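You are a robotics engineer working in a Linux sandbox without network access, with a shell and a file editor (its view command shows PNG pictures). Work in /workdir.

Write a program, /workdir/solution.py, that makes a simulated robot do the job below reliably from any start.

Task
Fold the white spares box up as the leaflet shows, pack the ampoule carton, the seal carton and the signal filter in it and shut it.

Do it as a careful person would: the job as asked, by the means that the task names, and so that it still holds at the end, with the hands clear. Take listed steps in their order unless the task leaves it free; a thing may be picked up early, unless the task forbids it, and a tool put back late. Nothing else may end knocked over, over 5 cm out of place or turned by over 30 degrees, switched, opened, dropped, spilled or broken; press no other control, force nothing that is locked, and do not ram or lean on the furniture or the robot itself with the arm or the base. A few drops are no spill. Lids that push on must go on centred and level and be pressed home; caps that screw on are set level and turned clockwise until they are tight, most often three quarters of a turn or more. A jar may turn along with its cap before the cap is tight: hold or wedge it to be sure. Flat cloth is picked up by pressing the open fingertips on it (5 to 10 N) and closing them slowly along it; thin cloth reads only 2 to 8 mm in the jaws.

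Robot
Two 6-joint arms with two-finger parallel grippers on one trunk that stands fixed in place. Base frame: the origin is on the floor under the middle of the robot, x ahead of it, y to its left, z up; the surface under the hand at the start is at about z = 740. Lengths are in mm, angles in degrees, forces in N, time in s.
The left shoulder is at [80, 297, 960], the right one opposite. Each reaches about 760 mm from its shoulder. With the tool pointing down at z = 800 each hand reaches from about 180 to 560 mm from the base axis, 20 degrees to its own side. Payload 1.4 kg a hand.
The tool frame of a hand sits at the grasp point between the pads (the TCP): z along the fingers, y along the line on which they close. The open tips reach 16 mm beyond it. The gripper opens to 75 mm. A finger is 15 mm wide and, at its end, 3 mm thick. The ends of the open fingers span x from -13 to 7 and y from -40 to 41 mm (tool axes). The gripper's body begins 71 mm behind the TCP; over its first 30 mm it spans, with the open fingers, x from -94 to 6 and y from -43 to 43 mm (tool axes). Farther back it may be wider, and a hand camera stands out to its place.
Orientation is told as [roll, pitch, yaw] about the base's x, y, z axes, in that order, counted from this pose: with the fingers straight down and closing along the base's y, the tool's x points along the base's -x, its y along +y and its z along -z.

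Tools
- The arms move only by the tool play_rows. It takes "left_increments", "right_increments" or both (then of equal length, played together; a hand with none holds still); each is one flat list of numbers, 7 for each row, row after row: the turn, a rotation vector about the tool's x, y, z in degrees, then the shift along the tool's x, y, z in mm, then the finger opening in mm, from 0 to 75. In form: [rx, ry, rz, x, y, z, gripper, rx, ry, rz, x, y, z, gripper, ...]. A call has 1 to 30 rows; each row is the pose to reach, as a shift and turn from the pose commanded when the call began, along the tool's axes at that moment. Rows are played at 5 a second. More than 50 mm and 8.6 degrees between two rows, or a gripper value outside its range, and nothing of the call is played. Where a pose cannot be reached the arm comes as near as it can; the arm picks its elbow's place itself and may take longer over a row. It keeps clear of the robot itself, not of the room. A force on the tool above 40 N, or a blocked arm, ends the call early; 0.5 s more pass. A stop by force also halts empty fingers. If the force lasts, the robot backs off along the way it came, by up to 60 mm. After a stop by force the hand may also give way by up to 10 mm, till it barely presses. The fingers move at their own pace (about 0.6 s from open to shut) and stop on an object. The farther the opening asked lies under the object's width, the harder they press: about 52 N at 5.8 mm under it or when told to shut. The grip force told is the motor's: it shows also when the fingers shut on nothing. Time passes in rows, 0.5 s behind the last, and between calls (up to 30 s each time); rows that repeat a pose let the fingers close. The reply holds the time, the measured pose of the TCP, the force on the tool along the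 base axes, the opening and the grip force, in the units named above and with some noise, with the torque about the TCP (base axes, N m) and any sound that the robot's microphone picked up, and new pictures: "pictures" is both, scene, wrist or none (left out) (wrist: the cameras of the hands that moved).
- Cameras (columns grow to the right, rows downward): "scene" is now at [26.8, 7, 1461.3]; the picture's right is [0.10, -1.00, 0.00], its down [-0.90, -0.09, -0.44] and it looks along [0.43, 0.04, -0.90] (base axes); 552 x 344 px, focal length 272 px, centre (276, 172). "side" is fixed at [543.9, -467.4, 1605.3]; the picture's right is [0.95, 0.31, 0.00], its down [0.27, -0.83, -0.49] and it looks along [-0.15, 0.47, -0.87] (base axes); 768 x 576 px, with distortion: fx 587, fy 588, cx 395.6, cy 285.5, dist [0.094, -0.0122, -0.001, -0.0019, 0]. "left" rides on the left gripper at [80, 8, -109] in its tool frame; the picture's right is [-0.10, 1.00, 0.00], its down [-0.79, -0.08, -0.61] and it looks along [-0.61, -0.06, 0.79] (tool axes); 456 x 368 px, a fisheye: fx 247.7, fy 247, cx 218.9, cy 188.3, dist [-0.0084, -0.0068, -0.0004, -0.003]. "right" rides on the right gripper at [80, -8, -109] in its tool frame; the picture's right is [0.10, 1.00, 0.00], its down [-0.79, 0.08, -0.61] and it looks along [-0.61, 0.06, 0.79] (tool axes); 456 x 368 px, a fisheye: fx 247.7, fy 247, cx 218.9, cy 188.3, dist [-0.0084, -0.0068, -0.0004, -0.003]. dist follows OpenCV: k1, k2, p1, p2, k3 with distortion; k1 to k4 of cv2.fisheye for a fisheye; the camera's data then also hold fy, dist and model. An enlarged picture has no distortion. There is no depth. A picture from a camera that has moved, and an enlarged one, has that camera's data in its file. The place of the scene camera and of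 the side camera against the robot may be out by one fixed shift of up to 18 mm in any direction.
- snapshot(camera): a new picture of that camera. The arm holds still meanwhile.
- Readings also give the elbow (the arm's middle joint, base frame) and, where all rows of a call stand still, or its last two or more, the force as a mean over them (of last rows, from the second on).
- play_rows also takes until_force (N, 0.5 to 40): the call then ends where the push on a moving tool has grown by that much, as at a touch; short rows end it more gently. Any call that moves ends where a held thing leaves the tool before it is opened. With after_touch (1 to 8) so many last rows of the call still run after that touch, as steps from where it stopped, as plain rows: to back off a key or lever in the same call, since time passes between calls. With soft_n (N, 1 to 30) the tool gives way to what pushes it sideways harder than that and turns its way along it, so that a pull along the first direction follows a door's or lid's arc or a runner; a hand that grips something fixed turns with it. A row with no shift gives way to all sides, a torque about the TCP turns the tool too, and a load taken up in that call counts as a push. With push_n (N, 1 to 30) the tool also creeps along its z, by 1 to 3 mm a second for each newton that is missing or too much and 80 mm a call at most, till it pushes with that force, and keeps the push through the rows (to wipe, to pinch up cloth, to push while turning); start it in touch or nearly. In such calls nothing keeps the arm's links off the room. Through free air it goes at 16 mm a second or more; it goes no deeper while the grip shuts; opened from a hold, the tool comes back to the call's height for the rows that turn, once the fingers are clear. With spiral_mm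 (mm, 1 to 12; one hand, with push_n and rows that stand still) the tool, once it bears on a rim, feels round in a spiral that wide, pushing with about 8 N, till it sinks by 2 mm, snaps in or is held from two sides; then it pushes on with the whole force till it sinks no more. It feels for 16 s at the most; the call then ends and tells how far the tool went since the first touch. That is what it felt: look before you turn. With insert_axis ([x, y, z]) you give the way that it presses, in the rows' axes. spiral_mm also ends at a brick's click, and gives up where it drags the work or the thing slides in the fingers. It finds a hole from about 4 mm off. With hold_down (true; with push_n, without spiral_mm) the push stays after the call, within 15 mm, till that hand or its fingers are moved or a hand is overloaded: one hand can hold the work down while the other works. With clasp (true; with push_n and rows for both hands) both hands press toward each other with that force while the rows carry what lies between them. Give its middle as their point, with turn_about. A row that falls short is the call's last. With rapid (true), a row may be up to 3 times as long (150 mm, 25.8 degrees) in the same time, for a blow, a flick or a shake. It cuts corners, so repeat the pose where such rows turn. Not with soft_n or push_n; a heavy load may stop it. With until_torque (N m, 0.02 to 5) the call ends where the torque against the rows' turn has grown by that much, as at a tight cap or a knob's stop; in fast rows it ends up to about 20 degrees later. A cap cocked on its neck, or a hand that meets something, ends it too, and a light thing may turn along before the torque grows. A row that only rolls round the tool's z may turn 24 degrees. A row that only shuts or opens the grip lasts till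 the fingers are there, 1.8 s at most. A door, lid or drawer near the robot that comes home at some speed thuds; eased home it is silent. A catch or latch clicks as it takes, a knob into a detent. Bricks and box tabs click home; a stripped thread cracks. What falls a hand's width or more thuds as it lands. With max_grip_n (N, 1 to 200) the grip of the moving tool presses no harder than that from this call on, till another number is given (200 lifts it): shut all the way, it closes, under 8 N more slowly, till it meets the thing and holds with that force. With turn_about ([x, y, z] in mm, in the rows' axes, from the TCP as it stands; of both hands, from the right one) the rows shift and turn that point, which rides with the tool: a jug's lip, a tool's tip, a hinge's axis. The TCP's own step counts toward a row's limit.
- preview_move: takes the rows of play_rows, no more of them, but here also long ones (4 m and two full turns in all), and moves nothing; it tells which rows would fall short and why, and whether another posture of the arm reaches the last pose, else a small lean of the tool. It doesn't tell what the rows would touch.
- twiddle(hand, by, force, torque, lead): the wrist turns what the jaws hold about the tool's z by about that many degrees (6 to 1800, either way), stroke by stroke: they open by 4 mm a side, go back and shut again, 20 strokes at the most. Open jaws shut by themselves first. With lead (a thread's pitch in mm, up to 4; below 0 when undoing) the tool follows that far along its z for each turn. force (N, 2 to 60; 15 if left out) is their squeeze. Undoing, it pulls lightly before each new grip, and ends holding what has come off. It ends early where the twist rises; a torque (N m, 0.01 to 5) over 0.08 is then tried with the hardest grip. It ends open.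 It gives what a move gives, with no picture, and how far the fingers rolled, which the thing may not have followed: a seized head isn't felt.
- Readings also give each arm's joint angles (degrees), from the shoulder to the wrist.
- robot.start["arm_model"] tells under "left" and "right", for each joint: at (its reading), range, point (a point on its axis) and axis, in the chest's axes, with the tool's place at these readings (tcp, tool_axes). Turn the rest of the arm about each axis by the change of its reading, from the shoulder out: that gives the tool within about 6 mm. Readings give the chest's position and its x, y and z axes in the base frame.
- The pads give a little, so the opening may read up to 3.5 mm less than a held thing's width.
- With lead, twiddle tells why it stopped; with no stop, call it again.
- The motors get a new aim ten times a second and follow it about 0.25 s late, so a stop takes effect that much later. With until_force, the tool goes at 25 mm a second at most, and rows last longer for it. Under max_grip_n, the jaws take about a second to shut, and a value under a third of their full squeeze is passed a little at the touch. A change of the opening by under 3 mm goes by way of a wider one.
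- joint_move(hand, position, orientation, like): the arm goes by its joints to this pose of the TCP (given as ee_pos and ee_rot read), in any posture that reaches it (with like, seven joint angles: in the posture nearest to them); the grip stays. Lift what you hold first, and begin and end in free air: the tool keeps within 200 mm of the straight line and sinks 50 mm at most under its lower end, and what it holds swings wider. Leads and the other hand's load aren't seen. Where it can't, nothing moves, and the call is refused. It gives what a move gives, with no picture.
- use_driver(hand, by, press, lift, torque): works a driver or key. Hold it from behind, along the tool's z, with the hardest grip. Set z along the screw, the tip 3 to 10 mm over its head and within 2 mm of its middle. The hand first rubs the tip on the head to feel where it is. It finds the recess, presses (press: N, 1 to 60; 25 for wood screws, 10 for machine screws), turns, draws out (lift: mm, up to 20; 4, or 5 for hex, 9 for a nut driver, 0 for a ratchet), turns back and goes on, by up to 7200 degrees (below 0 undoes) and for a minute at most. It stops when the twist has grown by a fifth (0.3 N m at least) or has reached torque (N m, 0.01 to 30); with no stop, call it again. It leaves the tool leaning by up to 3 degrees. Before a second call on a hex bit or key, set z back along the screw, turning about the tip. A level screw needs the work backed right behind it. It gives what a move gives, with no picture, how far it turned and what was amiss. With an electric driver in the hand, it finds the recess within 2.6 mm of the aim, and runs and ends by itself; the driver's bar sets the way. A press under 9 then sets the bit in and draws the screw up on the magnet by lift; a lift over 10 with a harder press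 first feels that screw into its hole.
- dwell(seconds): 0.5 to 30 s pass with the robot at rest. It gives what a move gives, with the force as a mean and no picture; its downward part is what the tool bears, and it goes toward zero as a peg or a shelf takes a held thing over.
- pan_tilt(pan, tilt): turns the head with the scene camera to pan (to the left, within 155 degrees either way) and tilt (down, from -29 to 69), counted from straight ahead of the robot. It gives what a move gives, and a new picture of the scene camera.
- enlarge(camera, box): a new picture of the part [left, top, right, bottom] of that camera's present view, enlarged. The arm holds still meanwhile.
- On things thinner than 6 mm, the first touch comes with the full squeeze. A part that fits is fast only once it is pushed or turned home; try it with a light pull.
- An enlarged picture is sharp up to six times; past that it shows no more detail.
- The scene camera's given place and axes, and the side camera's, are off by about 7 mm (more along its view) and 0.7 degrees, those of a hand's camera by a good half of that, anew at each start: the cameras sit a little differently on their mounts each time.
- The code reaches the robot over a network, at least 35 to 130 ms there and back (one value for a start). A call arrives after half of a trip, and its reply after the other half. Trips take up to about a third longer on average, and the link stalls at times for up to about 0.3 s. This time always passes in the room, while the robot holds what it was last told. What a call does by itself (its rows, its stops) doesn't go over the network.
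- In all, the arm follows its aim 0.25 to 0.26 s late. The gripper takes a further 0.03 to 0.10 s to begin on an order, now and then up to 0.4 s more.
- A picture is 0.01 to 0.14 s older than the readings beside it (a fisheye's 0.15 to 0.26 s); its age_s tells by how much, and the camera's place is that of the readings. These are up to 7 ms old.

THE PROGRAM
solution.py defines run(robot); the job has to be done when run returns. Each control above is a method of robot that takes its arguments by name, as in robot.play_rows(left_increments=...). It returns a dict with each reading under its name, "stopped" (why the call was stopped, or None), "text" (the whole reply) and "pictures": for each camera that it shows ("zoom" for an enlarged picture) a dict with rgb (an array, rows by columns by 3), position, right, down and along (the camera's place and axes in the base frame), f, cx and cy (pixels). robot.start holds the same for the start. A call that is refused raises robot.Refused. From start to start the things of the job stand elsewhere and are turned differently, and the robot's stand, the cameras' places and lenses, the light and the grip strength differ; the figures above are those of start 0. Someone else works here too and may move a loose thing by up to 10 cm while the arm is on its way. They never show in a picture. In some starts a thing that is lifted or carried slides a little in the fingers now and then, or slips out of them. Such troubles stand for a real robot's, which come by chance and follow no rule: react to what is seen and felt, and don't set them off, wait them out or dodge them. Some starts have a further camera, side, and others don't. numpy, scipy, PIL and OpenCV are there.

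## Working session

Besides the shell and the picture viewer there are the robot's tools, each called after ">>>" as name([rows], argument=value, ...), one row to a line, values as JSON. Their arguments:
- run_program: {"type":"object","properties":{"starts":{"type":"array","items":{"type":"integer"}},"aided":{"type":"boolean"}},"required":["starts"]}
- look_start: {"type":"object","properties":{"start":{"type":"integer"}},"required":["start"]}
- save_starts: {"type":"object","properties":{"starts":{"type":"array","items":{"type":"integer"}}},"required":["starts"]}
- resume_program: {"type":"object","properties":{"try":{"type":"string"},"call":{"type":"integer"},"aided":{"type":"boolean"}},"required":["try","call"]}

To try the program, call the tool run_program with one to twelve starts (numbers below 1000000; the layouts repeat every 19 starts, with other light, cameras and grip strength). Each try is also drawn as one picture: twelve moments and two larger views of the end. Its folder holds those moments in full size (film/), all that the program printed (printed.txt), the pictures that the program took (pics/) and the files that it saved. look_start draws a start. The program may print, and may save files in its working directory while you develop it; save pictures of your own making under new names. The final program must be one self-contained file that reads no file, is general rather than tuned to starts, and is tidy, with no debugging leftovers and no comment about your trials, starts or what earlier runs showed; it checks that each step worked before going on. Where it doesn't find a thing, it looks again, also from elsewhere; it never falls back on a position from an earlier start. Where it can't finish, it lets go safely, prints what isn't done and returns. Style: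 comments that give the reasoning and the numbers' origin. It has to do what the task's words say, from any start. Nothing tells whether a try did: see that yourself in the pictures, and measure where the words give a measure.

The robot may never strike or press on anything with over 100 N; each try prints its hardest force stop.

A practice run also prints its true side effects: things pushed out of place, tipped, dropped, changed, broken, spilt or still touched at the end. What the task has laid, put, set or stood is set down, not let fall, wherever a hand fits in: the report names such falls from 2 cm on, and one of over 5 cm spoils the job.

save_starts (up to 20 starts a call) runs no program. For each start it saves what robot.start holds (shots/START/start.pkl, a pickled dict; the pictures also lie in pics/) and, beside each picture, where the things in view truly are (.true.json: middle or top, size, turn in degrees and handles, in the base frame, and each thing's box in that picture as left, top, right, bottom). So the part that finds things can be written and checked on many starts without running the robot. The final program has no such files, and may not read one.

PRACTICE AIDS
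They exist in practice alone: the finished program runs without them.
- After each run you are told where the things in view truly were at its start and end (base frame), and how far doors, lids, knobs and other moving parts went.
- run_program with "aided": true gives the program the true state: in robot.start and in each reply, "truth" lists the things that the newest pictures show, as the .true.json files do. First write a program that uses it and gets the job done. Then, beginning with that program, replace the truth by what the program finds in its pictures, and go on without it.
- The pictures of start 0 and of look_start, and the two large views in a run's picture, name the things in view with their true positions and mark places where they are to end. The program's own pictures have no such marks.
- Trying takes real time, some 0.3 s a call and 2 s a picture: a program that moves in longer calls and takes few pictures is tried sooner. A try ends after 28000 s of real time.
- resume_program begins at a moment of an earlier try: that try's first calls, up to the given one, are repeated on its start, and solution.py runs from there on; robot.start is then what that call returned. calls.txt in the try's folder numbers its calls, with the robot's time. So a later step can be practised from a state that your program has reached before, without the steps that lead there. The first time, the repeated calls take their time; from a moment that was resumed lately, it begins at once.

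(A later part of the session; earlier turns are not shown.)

```bash
cd /workdir; cat src/kin.py src/box.py src/arm.py
```

```text
"""Fold the white spares box, pack it and shut it."""
from dataclasses import dataclass, field, replace

import cv2
import numpy as np
from scipy.optimize import least_squares
from scipy.spatial.transform import Rotation as Rot

UP = np.array([0.0, 0.0, 1.0])
DOWN = np.diag([-1.0, 1.0, -1.0])        # the tool's axes with the fingers down and no yaw


class Trouble(Exception):
    """A step did not work."""


def rv(v):
    """The rotation matrix of a rotation vector in degrees."""
    return Rot.from_rotvec(np.array(v, float), degrees=True).as_matrix()


def to_rv(R):
    return Rot.from_matrix(R).as_rotvec(degrees=True)


def unit(v):
    v = np.asarray(v, float)
    return v / np.linalg.norm(v)


def sin(degrees):
    return np.sin(np.radians(degrees))


def cos(degrees):
    return np.cos(np.radians(degrees))


def cross(a, b):
    """np.cross for rows of three, without its overhead."""
    return a[..., [1, 2, 0]] * b[..., [2, 0, 1]] - a[..., [2, 0, 1]] * b[..., [1, 2, 0]]


def tool_axes(z, x):
    """The tool's axes from the way the fingers point and, roughly, the side that the hand camera is on."""
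    z = unit(z)
    x = unit(x - z * np.dot(x, z))
    return np.column_stack([x, np.cross(z, x), z])


# ---------------------------------------------------------------- the box
# The blank in its own frame: u across, v from the front wall to the lid, w up from the card's middle plane.
# The outline was measured on rectified pictures of the flat blank.
TABLE, CARD = 740.0, 3.0


def both_halves(half):
    return half + [(-u, v) for u, v in half[::-1]]


def mirrored(points, su):
    return [(su * u, v) for u, v in points]


# name: (parent, a point of the crease, the way from the crease into the panel, outline)
PANELS = {
    'base': (None, (0, 0), (0, 1), both_halves([(101.5, -81.5), (101.5, -78), (101.5, 78), (101.5, 81.5)])),
    'front': ('base', (0, -81.5), (0, -1), both_halves([(101.5, -81.5), (103, -87), (103, -129.5), (99.5, -129.5)])),
    'top': ('front', (0, -129.5), (0, -1), both_halves([(99.5, -129.5), (99.5, -136.5)])),
    'inner': ('top', (0, -136.5), (0, -1), both_halves([(99.5, -136.5), (96, -180.2), (72.5, -180.2), (71, -183.2),
                                                         (39, -183.2), (37.5, -180.2)])),
    'back': ('base', (0, 81.5), (0, 1), both_halves([(101.5, 81.5), (101.5, 129.5), (97.2, 129.5)])),
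    'lid': ('back', (0, 129.5), (0, 1), both_halves([(97.2, 129.5), (97.2, 135.3), (97.2, 275.6), (97.2, 282.7), (92, 282.7)])),
    'flap': ('lid', (0, 282.7), (0, 1), both_halves([(92, 282.7), (80, 322.3)])),
}
for su, tag in ((-1, '-'), (1, '+')):
    PANELS['side' + tag] = ('base', (su * 101.5, 0), (su, 0), mirrored(
        [(101.5, -78), (104.5, -78), (148, -78), (149.5, -78), (149.5, 78), (148, 78), (104.5, 78), (101.5, 78)], su))
    PANELS['front ear' + tag] = ('side' + tag, (su * 126, -78), (0, -1), mirrored(
        [(104.5, -78), (104.5, -136.4), (137.5, -136.4), (148, -116), (148, -78)], su))
    PANELS['back ear' + tag] = ('side' + tag, (su * 126, 78), (0, 1), mirrored(
        [(104.5, 78), (104.5, 132.7), (137.5, 132.7), (148, 113), (148, 78)], su))
    PANELS['wing' + tag] = ('lid', (su * 97.2, 205), (su, 0), mirrored(
        [(97.2, 135.3), (104.5, 136.7), (113, 142.2), (121, 150.7), (129, 162.9), (137.2, 179), (137.2, 260), (97.2, 275.6)], su))
SLOTS = [mirrored([(36.2, -76.7), (73.8, -76.7), (73.8, -71.9), (36.2, -71.9)], su) for su in (-1, 1)]
NAMES = list(PANELS)


def inside(outline, uv):
    """Which of the points lie within the outline (crossing number)."""
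    a = np.array(outline, float)
    b = np.roll(a, -1, 0)
    u, v = uv[:, :1], uv[:, 1:2]
    with np.errstate(divide='ignore', invalid='ignore'):
        crossing = ((a[:, 1] > v) != (b[:, 1] > v)) & (u < a[:, 0] + (v - a[:, 1]) * (b[:, 0] - a[:, 0]) / (b[:, 1] - a[:, 1]))
    return crossing.sum(1) % 2 == 1


def edge_samples(step=4.0):
    """Points along all edges: panel, place, outward normal, and the panel beyond it (-1 at a cut edge)."""
    rows = []
    for i, (parent, _, _, outline) in enumerate(PANELS.values()):
        for loop, sign in [(outline, 1)] + [(slot, -1) for slot in SLOTS if parent is None]:
            a = np.array(loop, float)
            b = np.roll(a, -1, 0)
            sign *= np.sign(np.sum(a[:, 0] * b[:, 1] - a[:, 1] * b[:, 0]))
            for p, q in zip(a, b):
                n = int(np.linalg.norm(q - p) / step)
                if n == 0:
                    continue
                out = sign * unit([q[1] - p[1], p[0] - q[0]])
                beyond = [j for j, other in enumerate(PANELS.values())
                          if j != i and inside(other[3], ((p + q) / 2 + 0.2 * out)[None])[0]]
                if not beyond or NAMES[beyond[0]] == parent:        # a crease is listed once, with its child panel
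                    rows += [(i, *(p + (q - p) * (k + 0.5) / n), 0, *out, 0, beyond[0] if beyond else -1) for k in range(n)]
    rows = np.array(rows)
    return rows[:, 0].astype(int), rows[:, 1:4], rows[:, 4:7], rows[:, 7].astype(int)


EDGE_PANEL, EDGE_POINT, EDGE_OUT, EDGE_BEYOND = edge_samples()
# CARRIES[i, j]: panel i moves when crease j is folded.
CARRIES = np.eye(len(NAMES), dtype=bool)
for i, name in enumerate(NAMES[1:], 1):
    CARRIES[i] |= CARRIES[NAMES.index(PANELS[name][0])]


class Box:
    """Where the box is and how far each crease is folded. Called with (u, v, height), it gives that point."""

    def __init__(self, x, y, yaw, angles=None):
        self.o = np.array([x, y, TABLE], float)
        self.R = rv([0, 0, yaw])
        self.angle = dict(angles or dict.fromkeys(NAMES, 0.0))

    def __call__(self, u, v, h):
        return self.o + self.R @ np.array([u, v, h], float)

    @property
    def yaw(self):
        return np.degrees(np.arctan2(self.R[1, 0], self.R[0, 0]))

    def local(self, p):
        return (p - self.o) @ self.R

    def copy(self, **angles):
        other = Box(0, 0, 0, {**self.angle, **angles})
        other.o, other.R = self.o.copy(), self.R.copy()
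        return other

    def frames(self):
        """For each panel the turn and shift that take the flat blank to the room, and its crease's point and axis."""
        out = []
        for name, (parent, at, way, _) in PANELS.items():
            at, axis = np.array([*at, 0.0]), np.array([way[1], -way[0], 0.0])
            R, t = (self.R, self(0, 0, CARD / 2)) if parent is None else out[NAMES.index(parent)][:2]
            fold = rv(axis * self.angle[name])
            out.append((R @ fold, t + R @ (at - fold @ at), t + R @ at, R @ axis))
        return [np.array(column) for column in zip(*out)]

    def point(self, name, u, v, w=0.0):
        R, t, _, _ = self.frames()
        return R[NAMES.index(name)] @ [u, v, w] + t[NAMES.index(name)]


# ---------------------------------------------------------------- the arms
JOINTS = [0, 1, 3, 4, 5, 6]                         # the third of the seven readings is no joint
STIFFNESS = np.array([80.0, 80, 80, 12, 10, 10])    # N m/rad, from pressing on the table: command against reading
FLEX = np.array([0.05, 0.05, 0.1, 0.45, 0.5, 0.45])  # degrees per N m that a joint bends without its motor reading it
TIP = np.array([0.0, 0.0, 16.0])                    # the fingers' end, in the tool frame
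# What is unknown of an arm, and by how much: joint zeros, further flex under its own weight, shift and turn of its
# foot, shift and turn of its camera.
UNKNOWN = np.array([1, 1.5, 1, 4, 4, 4] + [0.01, 0.05, 0.1, 0.3, 0.4, 0.01] + [25, 25, 10, 0.5, 1.2, 1] + [4] * 3 + [0.5] * 3)
WORK = np.array([370.0, 0.0, TABLE])                # the foot's turn is counted about the middle of the work


@dataclass
class Pose:
    """Where a hand truly is to be, and the force that it is to exert there at the tool point `at`."""
    p: np.ndarray
    R: np.ndarray
    gap: float
    push: np.ndarray = field(default_factory=lambda: np.zeros(3))
    at: np.ndarray = field(default_factory=lambda: TIP)

    def but(self, **changes):
        return replace(self, **changes)

    def raised(self, height):
        return replace(self, p=self.p + height * UP, push=np.zeros(3))

    def toward(self, other, t):
        """Part of the way to another pose. The fingers go at once: they take small steps badly."""
        return Pose(self.p + t * (other.p - self.p), rv(t * to_rv(other.R @ self.R.T)) @ self.R, other.gap,
                    self.push + t * (other.push - self.push), self.at + t * (other.at - self.at))


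def touching(point, R, gap, at=TIP, push=(0, 0, 0)):
    """The pose that has the tool point `at` on this point."""
    at = np.array(at, float)
    return Pose(point - R @ at, R, gap, np.array(push, float), at)


def finger_points(gap, side):
    """Corners of one finger in the tool frame: 3 mm thick at its end, widening toward the gripper's body."""
    return np.array([(x, side * (gap / 2 + y), z) for x, y, z in [
        (6, 0, 16), (6, 3.5, 16), (-7, 0, 16), (-7, 3.5, 16), (6, 0, -70), (6, 24, -70), (-94, 0, -60), (-94, 22, -70)]])


def block(xs, ys, zs):
    return np.array([(x, y, z) for x in xs for y in ys for z in zs], float)


BODY = block((6, -94), (-63, 63), (-71, -160))      # as wide as the robot's own guard takes it to be
LENS = block((65, 95), (-23, 23), (-94, -124))


class Arm:
    """One arm: its kinematics, its errors as the hand camera shows them, its readings and its aim."""

    def __init__(self, name, start):
        model, chest = start['arm_model'][name], np.array(start['chest position'])
        self.name, self.side = name, 1 if name == 'left' else -1
        self.q0, self.limits = np.array(model['at'])[JOINTS], np.array(model['range'])[JOINTS]
        self.points = np.array(model['point'])[JOINTS] + chest
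        self.axes = np.array([unit(model['axis'][j]) for j in JOINTS])
        self.p0, self.R0 = model['tcp'] + chest, Rot.from_matrix(np.array(model['tool_axes']).T).as_matrix()
        self.skew = [np.cross(np.eye(3), axis) for axis in self.axes]
        self.error = np.zeros(len(UNKNOWN))
        self.q = self.q0
        self.read(start)
        self.sent = self.told                       # the commanded pose, in the robot's own reckoning
        self.goal, self.trim, self.in_step = Pose(self.p, self.R, 75), np.zeros(3), False
        view = View(start['pictures'][name])
        self.mount = (view.p - self.told[0]) @ self.told[1], self.told[1].T @ view.R

    def chain(self, q):
        """The tool's place and axes, and each joint's point and axis, at these joint angles."""
        R, t, points, axes = np.eye(3), np.zeros(3), [], []
        for K, axis, point, d in zip(self.skew, self.axes, self.points, np.radians(q - self.q0)):
            points.append(R @ point + t)
            axes.append(R @ axis)
            Q = np.eye(3) + np.sin(d) * K + (1 - np.cos(d)) * K @ K
            t, R = t + R @ (point - Q @ point), R @ Q
        return R @ self.p0 + t, R @ self.R0, np.array(points), np.array(axes)

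    def solve(self, p, R, q):
        """Joint angles for a pose, from those given, and how far (mm) they miss it."""
        for _ in range(30):
            p1, R1, points, axes = self.chain(q)
            miss = np.r_[p - p1, 200 * np.radians(to_rv(R @ R1.T))]
            if np.linalg.norm(miss) < 0.05:
                break
            J = np.vstack([cross(axes, p1 - points).T, 200 * axes.T])
            step = np.degrees(np.linalg.solve(J.T @ J + 25 * np.eye(6), J.T @ miss))
            q = np.clip(q + step * min(1, 25 / np.abs(step).max()), *self.limits.T)
        return q, np.linalg.norm(miss)

    def guess(self, pose):
        """Joint angles near those for a pose: elbow up, and the wrist's roll within a half turn of straight."""
        bearing = np.degrees(np.arctan2(*(pose.p - self.points[0])[1::-1]))
        yaw = np.degrees(np.arctan2(*(pose.R[:, 1])[1::-1])) - 90
        return np.array([-bearing, 45, 70, 65, 90, np.clip((yaw - bearing + 180) % 360 - 180, -118, 118)])

    def torques(self, q, force, at):
        """What a force on the tool point `at` does to the joints, and what the arm's own weight does (N m)."""
        p, R, points, axes = self.chain(q)
        masses = [(1, (points[1] + points[2]) / 2, 15), (2, (points[2] + points[3]) / 2, 12), (3, points[4], 6),
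                  (5, p + R @ [-30, 0, -100], 9)]   # last joint that bears it, place, weight in N: rough guesses do
        weight = sum(-cross(axes, place - points)[:, 2] * newtons * (np.arange(6) <= last) for last, place, newtons in masses)
        return cross(axes, p + R @ at - points) @ force / 1000, weight / 1000

    def truly(self, q, load, weight, error):
        """The tool's true pose at these readings."""
        p, R, _, _ = self.chain(q + error[:6] + error[6:12] * weight + FLEX * (weight + load))
        turn = rv(error[15:18])
        return WORK + turn @ (p - WORK) + error[12:15], turn @ R

    def camera(self, p, R, error):
        return p + R @ (self.mount[0] + error[18:21]), R @ rv(error[21:24]) @ self.mount[1]

    def joints(self, pose, q=None):
        """The joint command that brings about a pose and its push, and how far it misses."""
        turn = rv(self.error[15:18])
        p = WORK + turn.T @ (pose.p - WORK - self.error[12:15])
        q, miss = self.solve(p, turn.T @ pose.R, self.guess(pose) if q is None else q)
        load, weight = self.torques(q, -pose.push, pose.at)
        return q - self.error[:6] - self.error[6:12] * weight - FLEX * (weight + load) - np.degrees(load / STIFFNESS), miss

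    def read(self, reply):
        key = self.name + '_'
        self.told = np.array(reply[key + 'ee_pos']), Rot.from_euler('xyz', reply[key + 'ee_rot'], degrees=True).as_matrix() @ DOWN
        self.q, _ = self.solve(*self.told, np.array(reply[key + 'joint angles'])[JOINTS])
        self.force, self.gap, self.grip = np.array(reply[key + 'contact_force']), reply[key + 'finger_gap'], reply[key + 'grasp_force']
        self.load, self.weight = self.torques(self.q, self.force, np.zeros(3))
        self.load += self.chain(self.q)[3] @ reply[key + 'ft_torque']
        self.p, self.R = self.truly(self.q, self.load, self.weight, self.error)

    def point(self, at):
        return self.p + np.asarray(at, float) @ self.R.T

    def calibrate(self, sightings):
        """Fit the arm's errors to where its camera truly was: (joints, weight, place, axes, information) each."""
        # The model is good to about half a millimetre and 0.15 degrees, however good a picture is.
        floor = np.diag([0.5] * 3 + [0.15] * 3) ** 2
        scales = [np.linalg.cholesky(np.linalg.inv(np.linalg.inv(s[4] + 1e-3 * np.eye(6)) / 4 + floor)).T for s in sightings]

        def misses(error):
            out = [error / UNKNOWN]
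            for (q, weight, p, R, _), scale in zip(sightings, scales):
                p1, R1 = self.camera(*self.truly(q, 0, weight, error), error)
                out.append(scale @ np.r_[p - p1, to_rv(R @ R1.T)])
            return np.concatenate(out)

        result = least_squares(misses, self.error, loss='soft_l1', f_scale=2, x_scale=UNKNOWN, ftol=1e-3)
        self.error = result.x
        self.p, self.R = self.truly(self.q, self.load, self.weight, self.error)
        self.goal = Pose(self.p, self.R, self.goal.gap)
        return np.sqrt(np.mean(result.fun[len(UNKNOWN):].reshape(-1, 6) ** 2, 1))

    def park(self):
        """Beside the table's near corner, out of the scene camera's view of it."""
        return Pose(np.array([250.0, 520 * self.side, 930]), DOWN, self.goal.gap)


class Rig:
    """The robot, moved by true poses."""

    def __init__(self, robot):
        self.robot = robot
        self.arms = [Arm(name, robot.start) for name in ('left', 'right')]

    def call(self, control, **arguments):
        reply = getattr(self.robot, control)(**arguments)
        if 'clock' in reply:
            for arm in self.arms:
                arm.read(reply)
        return reply

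    def other(self, arm):
        return self.arms[arm is self.arms[0]]

    def play(self, paths, **options):
        """Play a row for each pose, of one arm or of both together. Tells whether the rows ran to their end."""
        count = max(map(len, paths.values()))
        commands = {}
        for arm, path in paths.items():
            q, commands[arm] = arm.q, [Pose(*arm.sent, arm.goal.gap)]
            for pose in path + path[-1:] * (count - len(path)):
                q, _ = arm.joints(pose.but(p=pose.p + arm.trim), q)
                commands[arm].append(Pose(*arm.chain(q)[:2], pose.gap))
            arm.goal = path[-1]
        rows = {arm: [] for arm in paths}
        for i in range(count):      # a row may be 50 mm and 8.6 degrees long
            pairs = {arm: path[i:i + 2] for arm, path in commands.items()}
            parts = 1 + int(max(max(np.linalg.norm(b.p - a.p) / 49, np.linalg.norm(to_rv(b.R @ a.R.T)) / 8.5) for a, b in pairs.values()))
            for arm, (a, b) in pairs.items():
                rows[arm] += [a.toward(b, (k + 1) / parts) for k in range(parts)]
        for first in range(0, max(map(len, rows.values())), 30):
            arguments = {}
            for arm in paths:
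                p, R = arm.sent
                part = rows[arm][first:first + 30]
                arguments[arm.name + '_increments'] = [float(x) for row in part for x in (*to_rv(R.T @ row.R), *(row.p - p) @ R, row.gap)]
                arm.sent = part[-1].p, part[-1].R
            reply = self.call('play_rows', **arguments, **options)
            if reply['stopped'] or 'out of reach' in reply['text']:
                for arm in paths:
                    arm.sent, arm.goal, arm.in_step = arm.told, Pose(arm.p, arm.R, arm.goal.gap), False
                return False
        return True

    @staticmethod
    def line(start, *poses, speed=120, spin=40):
        """Rows, five a second, that go through these poses at this speed (mm/s) and spin (degrees/s)."""
        rows = []
        for a, b in zip((start,) + poses, poses):
            count = int(max(np.linalg.norm(b.p - a.p) / speed, np.linalg.norm(to_rv(b.R @ a.R.T)) / spin) * 5 - 1e-6) + 1
            rows += [a.toward(b, (k + 1) / count) for k in range(count)]
        return rows

    def go(self, arm, *poses, speed=120, spin=40, **options):
        return self.play({arm: self.line(arm.goal, *poses, speed=speed, spin=spin)}, **options)

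    def must(self, arm, *poses, **options):
        if not self.go(arm, *poses, **options):
            raise Trouble('the %s hand was stopped on its way' % arm.name)

    def settle(self, arm):
        """Friction leaves the hand a millimetre or three short; aim that much farther from now on."""
        arm.trim = arm.trim + np.clip(arm.goal.p - arm.p, -4, 4)

    def travel(self, arm, pose, height=TABLE + 130):
        """Up to a clear height, across, and down to a pose in free air."""
        arm.trim = np.zeros(3)
        start, end = arm.goal.raised(max(0, height - arm.goal.p[2])), pose.raised(max(0, height - pose.p[2]))
        rows = self.line(arm.goal, start, speed=200)
        if not arm.in_step:     # after a stop the commanded pose is unknown, and only a joint move sets it anew
            self.play({arm: rows})
            arm.sent, rows = arm.told, []
            self.call('joint_move', hand=arm.name, position=arm.told[0].tolist(), like=np.insert(arm.q, 2, 0).tolist(),
                      orientation=Rot.from_matrix(arm.told[1] @ DOWN).as_euler('xyz', degrees=True).tolist())
            arm.in_step = True
        # The hand turns as its joints would, so that the wrist never has to pass its stop.
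        (q0, _), (q1, _) = arm.joints(start, arm.q), arm.joints(end)
        ways = [start.toward(end, t).but(R=arm.truly(q0 + t * (q1 - q0), 0, 0, arm.error)[1]) for t in (0.25, 0.5, 0.75)]
        rows += self.line(start, *ways, end, speed=230, spin=42) + self.line(end, pose, speed=200)
        if not self.play({arm: rows}, max_grip_n=200):
            raise Trouble('the %s hand was stopped on its way' % arm.name)

    def cover(self, view, arm, margin):
        """Mark what an arm hides in a view."""
        for side in (-1, 1):
            view.hide(arm.point(finger_points(arm.gap, side)), margin)
        view.hide(arm.point(block((6, -30, -94), (-46, 46), (-71, -100))), margin)
        if np.linalg.norm(view.p - arm.point(arm.mount[0])) > 30:
            view.hide(arm.point(np.r_[LENS, block((0, -75), (-30, 30), (-100, -200))]), margin)
            points = arm.chain(arm.q)[2]
            for a, b in zip(points[1:4], points[2:5]):
                view.hide(np.r_[a + block(*[(-50, 50)] * 3), b + block(*[(-50, 50)] * 3)], margin)

    def hand_view(self, arm, margin=5):
        """A picture of a hand's camera, placed by the calibrated arm."""
        self.call('dwell', seconds=0.5)     # a fisheye's picture is up to a quarter of a second old
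        view = View(self.call('snapshot', camera=arm.name)['pictures'][arm.name])
        view.p, view.R = arm.camera(arm.p, arm.R, arm.error)
        for each in self.arms:
            self.cover(view, each, margin)
        return view
```

```bash
cd /workdir; cat src/see.py src/find.py src/job.py
```

```text
# ---------------------------------------------------------------- cameras and the fit of the box to a picture
class View:
    """A picture with its camera. The pose may be replaced by a better one."""

    def __init__(self, picture):
        self.rgb = np.asarray(picture['rgb'])
        self.p = np.array(picture['position'], float)
        self.R = Rot.from_matrix(np.column_stack([picture[k] for k in ('right', 'down', 'along')])).as_matrix()
        self.f = np.array([picture['f'], picture.get('fy', picture['f'])], float)
        self.c = np.array([picture['cx'], picture['cy']]) - 0.5          # to indices of pixel centres
        self.fisheye = picture['dist'] if picture.get('model') == 'fisheye' else None
        # White card against brown table and brown flutes shows best in blue; the logarithm takes the light's level out.
        blue = self.rgb[..., 2].astype(np.float32)
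        self.level = np.log(blue + 0.1 * np.percentile(blue, 90) + 1).astype(np.float32)
        self.hidden = np.zeros(blue.shape, np.uint8)
        if self.fisheye is not None:                                      # the lens is black beyond 56 degrees
            rows, columns = np.indices(blue.shape)
            self.hidden[np.hypot(columns - self.c[0], rows - self.c[1]) > 0.96 * self.f[0]] = 1

    def project(self, P):
        d = (P - self.p) @ self.R
        if self.fisheye is None:
            return self.c + self.f * d[..., :2] / np.maximum(d[..., 2:], 1e-3)
        r = np.linalg.norm(d[..., :2], axis=-1, keepdims=True) + 1e-9
        t = np.minimum(np.arctan2(r, d[..., 2:]), 1.3)
        return self.c + self.f * d[..., :2] / r * t * (1 + sum(k * t ** (2 * i + 2) for i, k in enumerate(self.fisheye)))

    def ray(self, pixel):
        xy = (np.asarray(pixel, float) - self.c) / self.f
        if self.fisheye is not None:
            r = t = np.linalg.norm(xy, axis=-1, keepdims=True) + 1e-9
            for _ in range(6):
                t = r / (1 + sum(k * t ** (2 * i + 2) for i, k in enumerate(self.fisheye)))
            xy = xy / r * np.tan(np.minimum(t, 1.4))
        d = np.concatenate([xy, np.ones_like(xy[..., :1])], -1) @ self.R.T
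        return d / np.linalg.norm(d, axis=-1, keepdims=True)

    def on_level(self, pixel, z):
        d = self.ray(pixel)
        return self.p + d * (z - self.p[2]) / np.minimum(d[..., 2:], -1e-3)

    def shows(self, pixel, margin=3):
        h, w = self.hidden.shape
        x, y = np.round(pixel).astype(int).T
        within = (x >= margin) & (x < w - margin) & (y >= margin) & (y < h - margin)
        return within & (self.hidden[y.clip(0, h - 1), x.clip(0, w - 1)] == 0)

    def hide(self, points, margin=0):
        """Mark what the convex hull of these points covers."""
        points = points[(points - self.p) @ self.R[:, 2] > 5]
        if len(points) > 2:
            hull = cv2.convexHull(self.project(points).clip(-3000, 3000).astype(np.int32))
            cv2.fillConvexPoly(self.hidden, hull, 1)
            cv2.polylines(self.hidden, [hull], True, 1, 2 * margin + 1)


def sample(image, pixel):
    pixel = np.asarray(pixel, np.float32)
    flat = pixel.reshape(pixel.shape[0], -1, 2)
    return cv2.remap(image, flat[..., 0], flat[..., 1], cv2.INTER_LINEAR,
                     borderMode=cv2.BORDER_REPLICATE).reshape(pixel.shape[:-1] + image.shape[2:])


def first_panel(frames, eye, P):
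    """How far along each line from the eye through P the first panel lies (1 is at P; inf if there is none)."""
    nearest = np.full(len(P), np.inf)
    for R, t, (parent, _, _, outline) in zip(frames[0], frames[1], PANELS.values()):
        e, d = (eye - t) @ R, (P - eye) @ R
        with np.errstate(divide='ignore', invalid='ignore'):
            for w in (-CARD / 2, CARD / 2):
                s = (w - e[2]) / d[:, 2]
                uv = e[:2] + s[:, None] * d[:, :2]
                hit = (s > 0) & (s < nearest) & (uv >= np.min(outline, 0)).all(1) & (uv <= np.max(outline, 0)).all(1)
                if hit.any():
                    hit[hit] = inside(outline, uv[hit])
                    for slot in SLOTS if parent is None else []:
                        hit[hit] = ~inside(slot, uv[hit])
                    nearest[hit] = s[hit]
    return nearest


def visible_edges(view, box, only=None):
    """Where the picture should step from white to darker: panel, point, direction of the edge and way to the dark."""
    frames = box.frames()
    pick = np.ones(len(EDGE_PANEL), bool) if only is None else CARRIES[EDGE_PANEL, NAMES.index(only)]
    panel, beyond = EDGE_PANEL[pick], EDGE_BEYOND[pick]
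    R = frames[0][panel]
    P = np.einsum('nij,nj->ni', R, EDGE_POINT[pick]) + frames[1][panel]
    out, normal = np.einsum('nij,nj->ni', R, EDGE_OUT[pick]), R[:, :, 2]
    along = np.cross(normal, out)
    to_eye = view.p - P
    distance = np.linalg.norm(to_eye, axis=1)
    across = np.cross(along, to_eye)
    across /= np.linalg.norm(across, axis=1, keepdims=True)
    across *= np.sign(np.sum(across * out, 1) + 1e-9)[:, None]
    face = normal * np.sign(np.sum(normal * to_eye, 1))[:, None] * CARD / 2
    cut = beyond < 0
    # The brown cut face counts once it is most of a pixel wide.
    flutes = cut & (np.sum(out * to_eye, 1) / distance * CARD * view.f[0] / distance > 0.8)
    # A crease is an outline where both its panels lie to one side of the line of sight.
    into_parent = np.einsum('nij,nj->ni', frames[0][beyond], EDGE_OUT[pick])
    rim = ~cut & (np.sum(into_parent * across, 1) < -0.1)
    near = np.where(cut[:, None], P + face, P + across * CARD / 2)
    seen = first_panel(frames, view.p, near + 0.3 * across) > 1 - 4 / distance
    clear = np.isinf(first_panel(frames, view.p, near + 1.2 * across))
    use = seen & (flutes | (clear & (cut | rim)))
    # The far border of a cut face shows too where white card lies behind it.
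    far = P - face
    behind = first_panel(frames, view.p, far + 1.2 * across)
    use_far = seen & flutes & (behind > 1) & np.isfinite(behind)
    panel, P = np.r_[panel[use], panel[use_far]], np.r_[near[use], far[use_far]]
    along, dark = np.r_[along[use], along[use_far]], np.r_[across[use], -across[use_far]]
    pixel = view.project(P)
    tangent = view.project(P + 0.1 * along) - pixel
    n = np.column_stack([-tangent[:, 1], tangent[:, 0]]) / (np.linalg.norm(tangent, axis=1, keepdims=True) + 1e-12)
    n *= np.sign(np.sum((view.project(P + 0.1 * dark) - pixel) * n, 1))[:, None]
    ok = view.shows(pixel) & ((P - view.p) @ view.R[:, 2] > 20)
    return panel[ok], P[ok], pixel[ok], n[ok], frames


def steps(view, pixel, n, reach):
    """The fall in brightness along each normal, every half pixel from -reach to reach, averaged over 5 pixels of edge."""
    s = np.arange(-reach - 1, reach + 1.1, 0.5)
    line = pixel[:, None] + s[:, None] * n[:, None]
    tangent = np.column_stack([-n[:, 1], n[:, 0]])[:, None]
    level = sum(sample(view.level, line + k * tangent) for k in (-2, 0, 2)) / 3
    return s[2:-2], level[:, :-4] - level[:, 4:]


STEP = 0.13      # least fall of the log brightness, over 2 pixels, that counts as an edge; grain gives about 0.03


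def support(view, box, only=None, reach=1.5):
    """How many of the edge points that should show do show, and how many should."""
    _, _, pixel, n, _ = visible_edges(view, box, only)
    if len(pixel) == 0:
        return 0.0, 0
    return float(np.clip(steps(view, pixel, n, reach)[1].max(1) / STEP - 0.5, 0, 1).sum()), len(pixel)


def fit(view, box, camera=(0, 0), place=(0, 0), tilt=(0, 0), folds={}, reaches=(6, 4, 3, 2, 2)):
    """Move the camera, the box and its creases till the model's edges lie on the picture's.

    The arguments tell how far each may be out (mm, degrees); 0 holds it. View and box are changed in place.
    Returns the information matrix of the camera's pose, and the standard error of each crease.
    """
    sigma = np.array([camera[0]] * 3 + [camera[1]] * 3 + [place[0], place[0], tilt[0], tilt[1], tilt[1], place[1]]
                     + [folds.get(name, 0) for name in NAMES], float)
    free = sigma > 0
    prior = np.diag(sigma[free] ** -2.0)
    moved, H = np.zeros(len(sigma)), np.zeros((len(sigma), len(sigma)))
    for reach in reaches:
        panel, P, pixel, n, frames = visible_edges(view, box)
        if len(P) == 0:
            break
        s, fall = steps(view, pixel, n, reach)
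        peak = (fall[:, 1:-1] >= fall[:, :-2]) & (fall[:, 1:-1] > fall[:, 2:]) & (fall[:, 1:-1] > STEP)
        k = np.argmax(peak * np.minimum(fall[:, 1:-1], 0.5) * np.exp(-0.5 * (s[1:-1] / reach) ** 2), 1) + 1
        a, b, c = (fall[np.arange(len(k)), k + j] for j in (-1, 0, 1))
        offset = s[k] + 0.25 * (a - c) / np.minimum(a - 2 * b + c, -1e-6)
        offset = np.where(peak.any(1), offset, 0)
        found = peak.any(1) & view.shows(pixel + offset[:, None] * n)
        slope = np.column_stack([np.sum((view.project(P + 0.1 * e) - pixel) * n, 1) / 0.1 for e in np.eye(3)])
        J = np.column_stack([-slope, -np.radians(np.cross(P - view.p, slope)), slope, np.radians(np.cross(P - box.o, slope)),
                             np.radians(np.einsum('nji,ji->nj', np.cross(P[:, None] - frames[2], slope[:, None]), frames[3]))
                             * CARRIES[panel]])
        step = np.zeros(len(sigma))
        for scale in (reach, reach / 2, max(reach / 4, 0.5), max(reach / 6, 0.5)):
            # Neighbouring points share their errors, so each counts as one good to only a pixel and a half.
            weight = found / (1 + ((offset - J @ step) / scale) ** 2) ** 2 / 1.5 ** 2
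            H = J.T @ (J * weight[:, None])
            step[free] = np.linalg.solve(H[np.ix_(free, free)] + prior, (J.T @ (weight * offset))[free] - prior @ moved[free])
        moved += step
        view.p, view.R = view.p + step[:3], rv(step[3:6]) @ view.R
        box.o, box.R = box.o + step[6:9], rv(step[9:12]) @ box.R
        for name, turn in zip(NAMES, step[12:]):
            box.angle[name] += turn
    error = np.zeros(len(sigma))
    error[free] = np.sqrt(np.diag(np.linalg.inv(H[np.ix_(free, free)] + prior)))
    return H[:6, :6], dict(zip(NAMES, error[12:]))


def aim(view, box, spread):
    """Turn the camera, by up to spread degrees, to where the most edges agree: the start for fit."""
    _, P, _, n, _ = visible_edges(view, box)
    smooth = cv2.GaussianBlur(view.level, (0, 0), 2.0)
    fall = -np.dstack([cv2.Sobel(smooth, cv2.CV_32F, 1, 0), cv2.Sobel(smooth, cv2.CV_32F, 0, 1)]) / 8
    fall *= (view.hidden == 0)[..., None] / np.maximum(np.linalg.norm(fall, axis=2, keepdims=True), 0.04)
    start, best = view.R, (-1, view.R)
    grid = np.arange(-spread, spread + 0.1, 0.8)
    shifts = np.stack(np.meshgrid(grid, grid), -1).reshape(-1, 2)
    for roll in np.arange(-spread, spread + 0.1, 2.0):
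        turns = start @ Rot.from_rotvec(np.c_[shifts, np.full(len(shifts), roll)], degrees=True).as_matrix()
        pixel = view.project(view.p + (P[::2] - view.p) @ turns @ start.T)
        score = (np.sum(sample(fall, pixel) * n[::2], -1).clip(0) ** 2).sum(1)
        best = max(best, (score.max(), turns[score.argmax()]), key=lambda b: b[0])
    view.R = best[1]


# ---------------------------------------------------------------- finding things in the scene picture
GRID = 3.0       # mm per cell of the table's map
MAP = np.dstack(np.meshgrid(np.arange(60, 800, GRID), np.arange(-680, 680, GRID), [TABLE], indexing='ij')).reshape(-1, 454, 3)


def colours(view, points):
    """At these points: the brightness, and how blue the colour is against red (both as logarithms)."""
    rgb = np.log(sample(cv2.GaussianBlur(view.rgb.astype(np.float32), (0, 0), 0.7), view.project(points)) + 6)
    return rgb.mean(-1), rgb[..., 2] - rgb[..., 0]


def blank_guesses(view):
    """Places of the flat blank, best first: white within its outline and not white just outside."""
    bright, blue = colours(view, MAP + CARD * UP)
    shown = view.shows(view.project(MAP.reshape(-1, 3))).reshape(bright.shape)
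    middle = shown & (abs(MAP[..., 1]) < 450) & (MAP[..., 0] > 230) & (MAP[..., 0] < 520)   # table and blank, little else
    white = bright + blue
    dull, full = np.percentile(white[middle], [30, 85])
    white = np.where(shown, np.clip((white - dull) / (full - dull), 0, 1) - 0.5, 0).astype(np.float32)
    white = cv2.copyMakeBorder(white, *[100] * 4, cv2.BORDER_CONSTANT, value=0)
    guesses = []
    for yaw in range(0, 360, 3):
        shape = np.zeros((201, 201), np.uint8)
        for _, _, _, outline in PANELS.values():
            cells = (np.array(outline) - [0, 70]) @ rv([0, 0, yaw])[:2, :2].T / GRID + 100
            cv2.fillPoly(shape, [np.round(cells[:, ::-1]).astype(np.int32)], 1)
        rim = cv2.dilate(shape, np.ones((11, 11), np.uint8)) - shape
        score = cv2.matchTemplate(white, (shape / shape.sum() - rim / rim.sum()).astype(np.float32), cv2.TM_CCORR)
        i, j = np.unravel_index(score.argmax(), score.shape)
        guesses.append((score[i, j], Box(*(MAP[i, j] - rv([0, 0, yaw]) @ [0, 70, 0])[:2], yaw)))
    peaks = [g for k, g in enumerate(guesses) if g[0] >= max(guesses[k - 1][0], guesses[(k + 1) % len(guesses)][0])]
    return [box for _, box in sorted(peaks, key=lambda g: -g[0])[:4]]


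def find_blank(view):
    """The flat blank in a scene picture, or None. The camera's pose is corrected by it."""
    p, R = view.p, view.R
    for box in blank_guesses(view):
        view.p, view.R = p, R
        fit(view, box, camera=(12, 0.7), place=(30, 5), reaches=(6, 5, 4, 3, 2, 2))
        shown, due = support(view, box, reach=0.5)
        if due > 200 and shown > 0.8 * due:
            return box
    view.p, view.R = p, R
    return None


# ---------------------------------------------------------------- seeing where things are
PLATFORM = block((-200, 165), (-400, 400), (840,))      # the top of the robot's own platform, from where its guard stops a hand
# Wrist roll (toward the other arm), lean to the side, lean ahead, height: wide turns make each joint's zero show.
SURVEY_POSES = [(0, 0, 0, 170), (-35, -22, 12, 110), (-70, 15, -15, 90), (-105, -20, 0, 130), (-135, 18, 15, 80),
                (-90, 25, 18, 60), (-60, -28, -12, 60), (-20, 26, -10, 110), (20, -25, 0, 70), (55, 20, 14, 90),
                (70, -15, -15, 120), (10, 0, 18, 50)]


class Sight:
    """What the robot knows of the box and what is around it, and how it looks."""

    def __init__(self, robot):
        self.rig = Rig(robot)
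        self.box = None

    def scene_view(self):
        view = View(self.rig.call('snapshot', camera='scene')['pictures']['scene'])
        view.hide(PLATFORM, 4)
        for arm in self.rig.arms:
            self.rig.cover(view, arm, 3)
        return view

    def survey(self):
        for arm in self.rig.arms:
            self.rig.travel(arm, arm.park())
        self.rig.call('pan_tilt', pan=0, tilt=62)
        view = self.scene_view()
        self.box = find_blank(view)

    def room(self, arm, pose):
        """By how much (mm) a pose is within the arm's reach and clear of the platform and the leaflet."""
        q, miss = arm.joints(pose)
        slack = np.minimum(q - arm.limits[:, 0], arm.limits[:, 1] - q)
        p, R = arm.chain(q)[:2]
        points = p + np.r_[BODY, LENS] @ R.T
        platform = np.maximum(points[:, 0] - PLATFORM[-1, 0], points[:, 2] - PLATFORM[-1, 2]).min()
        # A degree of a joint is worth about 3 mm at the hand; a nearly straight elbow no longer lengthens the arm.
        return min(-miss if miss > 0.5 else 3 * min(slack.min(), slack[2] - 15), platform)

    def calibrate(self, arm):
        """Learn an arm's errors from pictures of the flat blank."""
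        sightings = []
        outline = self.box.o + EDGE_POINT[EDGE_BEYOND < 0][::3] @ self.box.R.T
        for k, (roll, aside, ahead, height) in enumerate(SURVEY_POSES):
            R = rv([arm.side * aside, ahead, 0]) @ rv([0, 0, arm.side * roll]) @ DOWN
            choices = [Pose(np.array([x, arm.side * y, TABLE + height]), R, 0) for x in (270, 310, 350, 390) for y in range(-120, 301, 60)]

            def in_view(pose):
                p, axes = arm.camera(pose.p, pose.R, arm.error)
                d = (outline - p) @ axes
                return np.sum((abs(d[:, 0]) < 0.9 * d[:, 2]) & (abs(d[:, 1] + 0.15 * d[:, 2]) < 0.6 * d[:, 2]))

            pose = next((pose for pose in sorted(choices, key=in_view, reverse=True) if self.room(arm, pose) > 15), None)
            if pose is None:
                continue
            self.rig.travel(arm, pose, height=TABLE + 60)
            view = self.rig.hand_view(arm, margin=10)
            aim(view, self.box, 6 if len(sightings) > 3 else 13)
            information, _ = fit(view, self.box, camera=(25, 4), reaches=(20, 14, 10, 6, 4, 3, 2, 2))
            shown, due = support(view, self.box, reach=0.5)
            p1, R1 = arm.camera(arm.p, arm.R, arm.error); log('cal', arm.name, pose.p, int(shown), due, view.p - p1, to_rv(view.R @ R1.T))  # DEV
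            if due > 80 and shown > 0.85 * due:
                sightings.append((arm.q, arm.weight, view.p, view.R, information))
                misses = arm.calibrate(sightings)
        log('misses', misses, '\n', arm.error)  # DEV
        self.rig.travel(arm, arm.park())

    def look(self, arm, loose=(), place=(4, 1.5)):
        """Bring the box's place and its creases up to date from a hand's camera. `loose` creases may be anywhere."""
        view = self.rig.hand_view(arm)
        box = Box(*self.box.o[:2], self.box.yaw, self.box.angle)
        for name, low, high in loose:
            angles = np.arange(low, high + 1, 1.5)
            scores = [support(view, box.copy(**{name: angle}), name, 3) for angle in angles]
            box.angle[name] = angles[np.argmax([shown - 0.5 * due for shown, due in scores])]
        folds = {name: 2 for name in NAMES[1:] if abs(box.angle[name]) > 3} | {name: 6 for name, _, _ in loose}
        # What error the arm has left is put on the box, so that it cancels when this hand reaches for it.
        _, error = fit(view, box, place=place, tilt=(0.8, 0.2), folds=folds, reaches=(10, 7, 5, 3, 2, 2))
        self.box = box
        seen(self, view, error)  # DEV
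        return error
```

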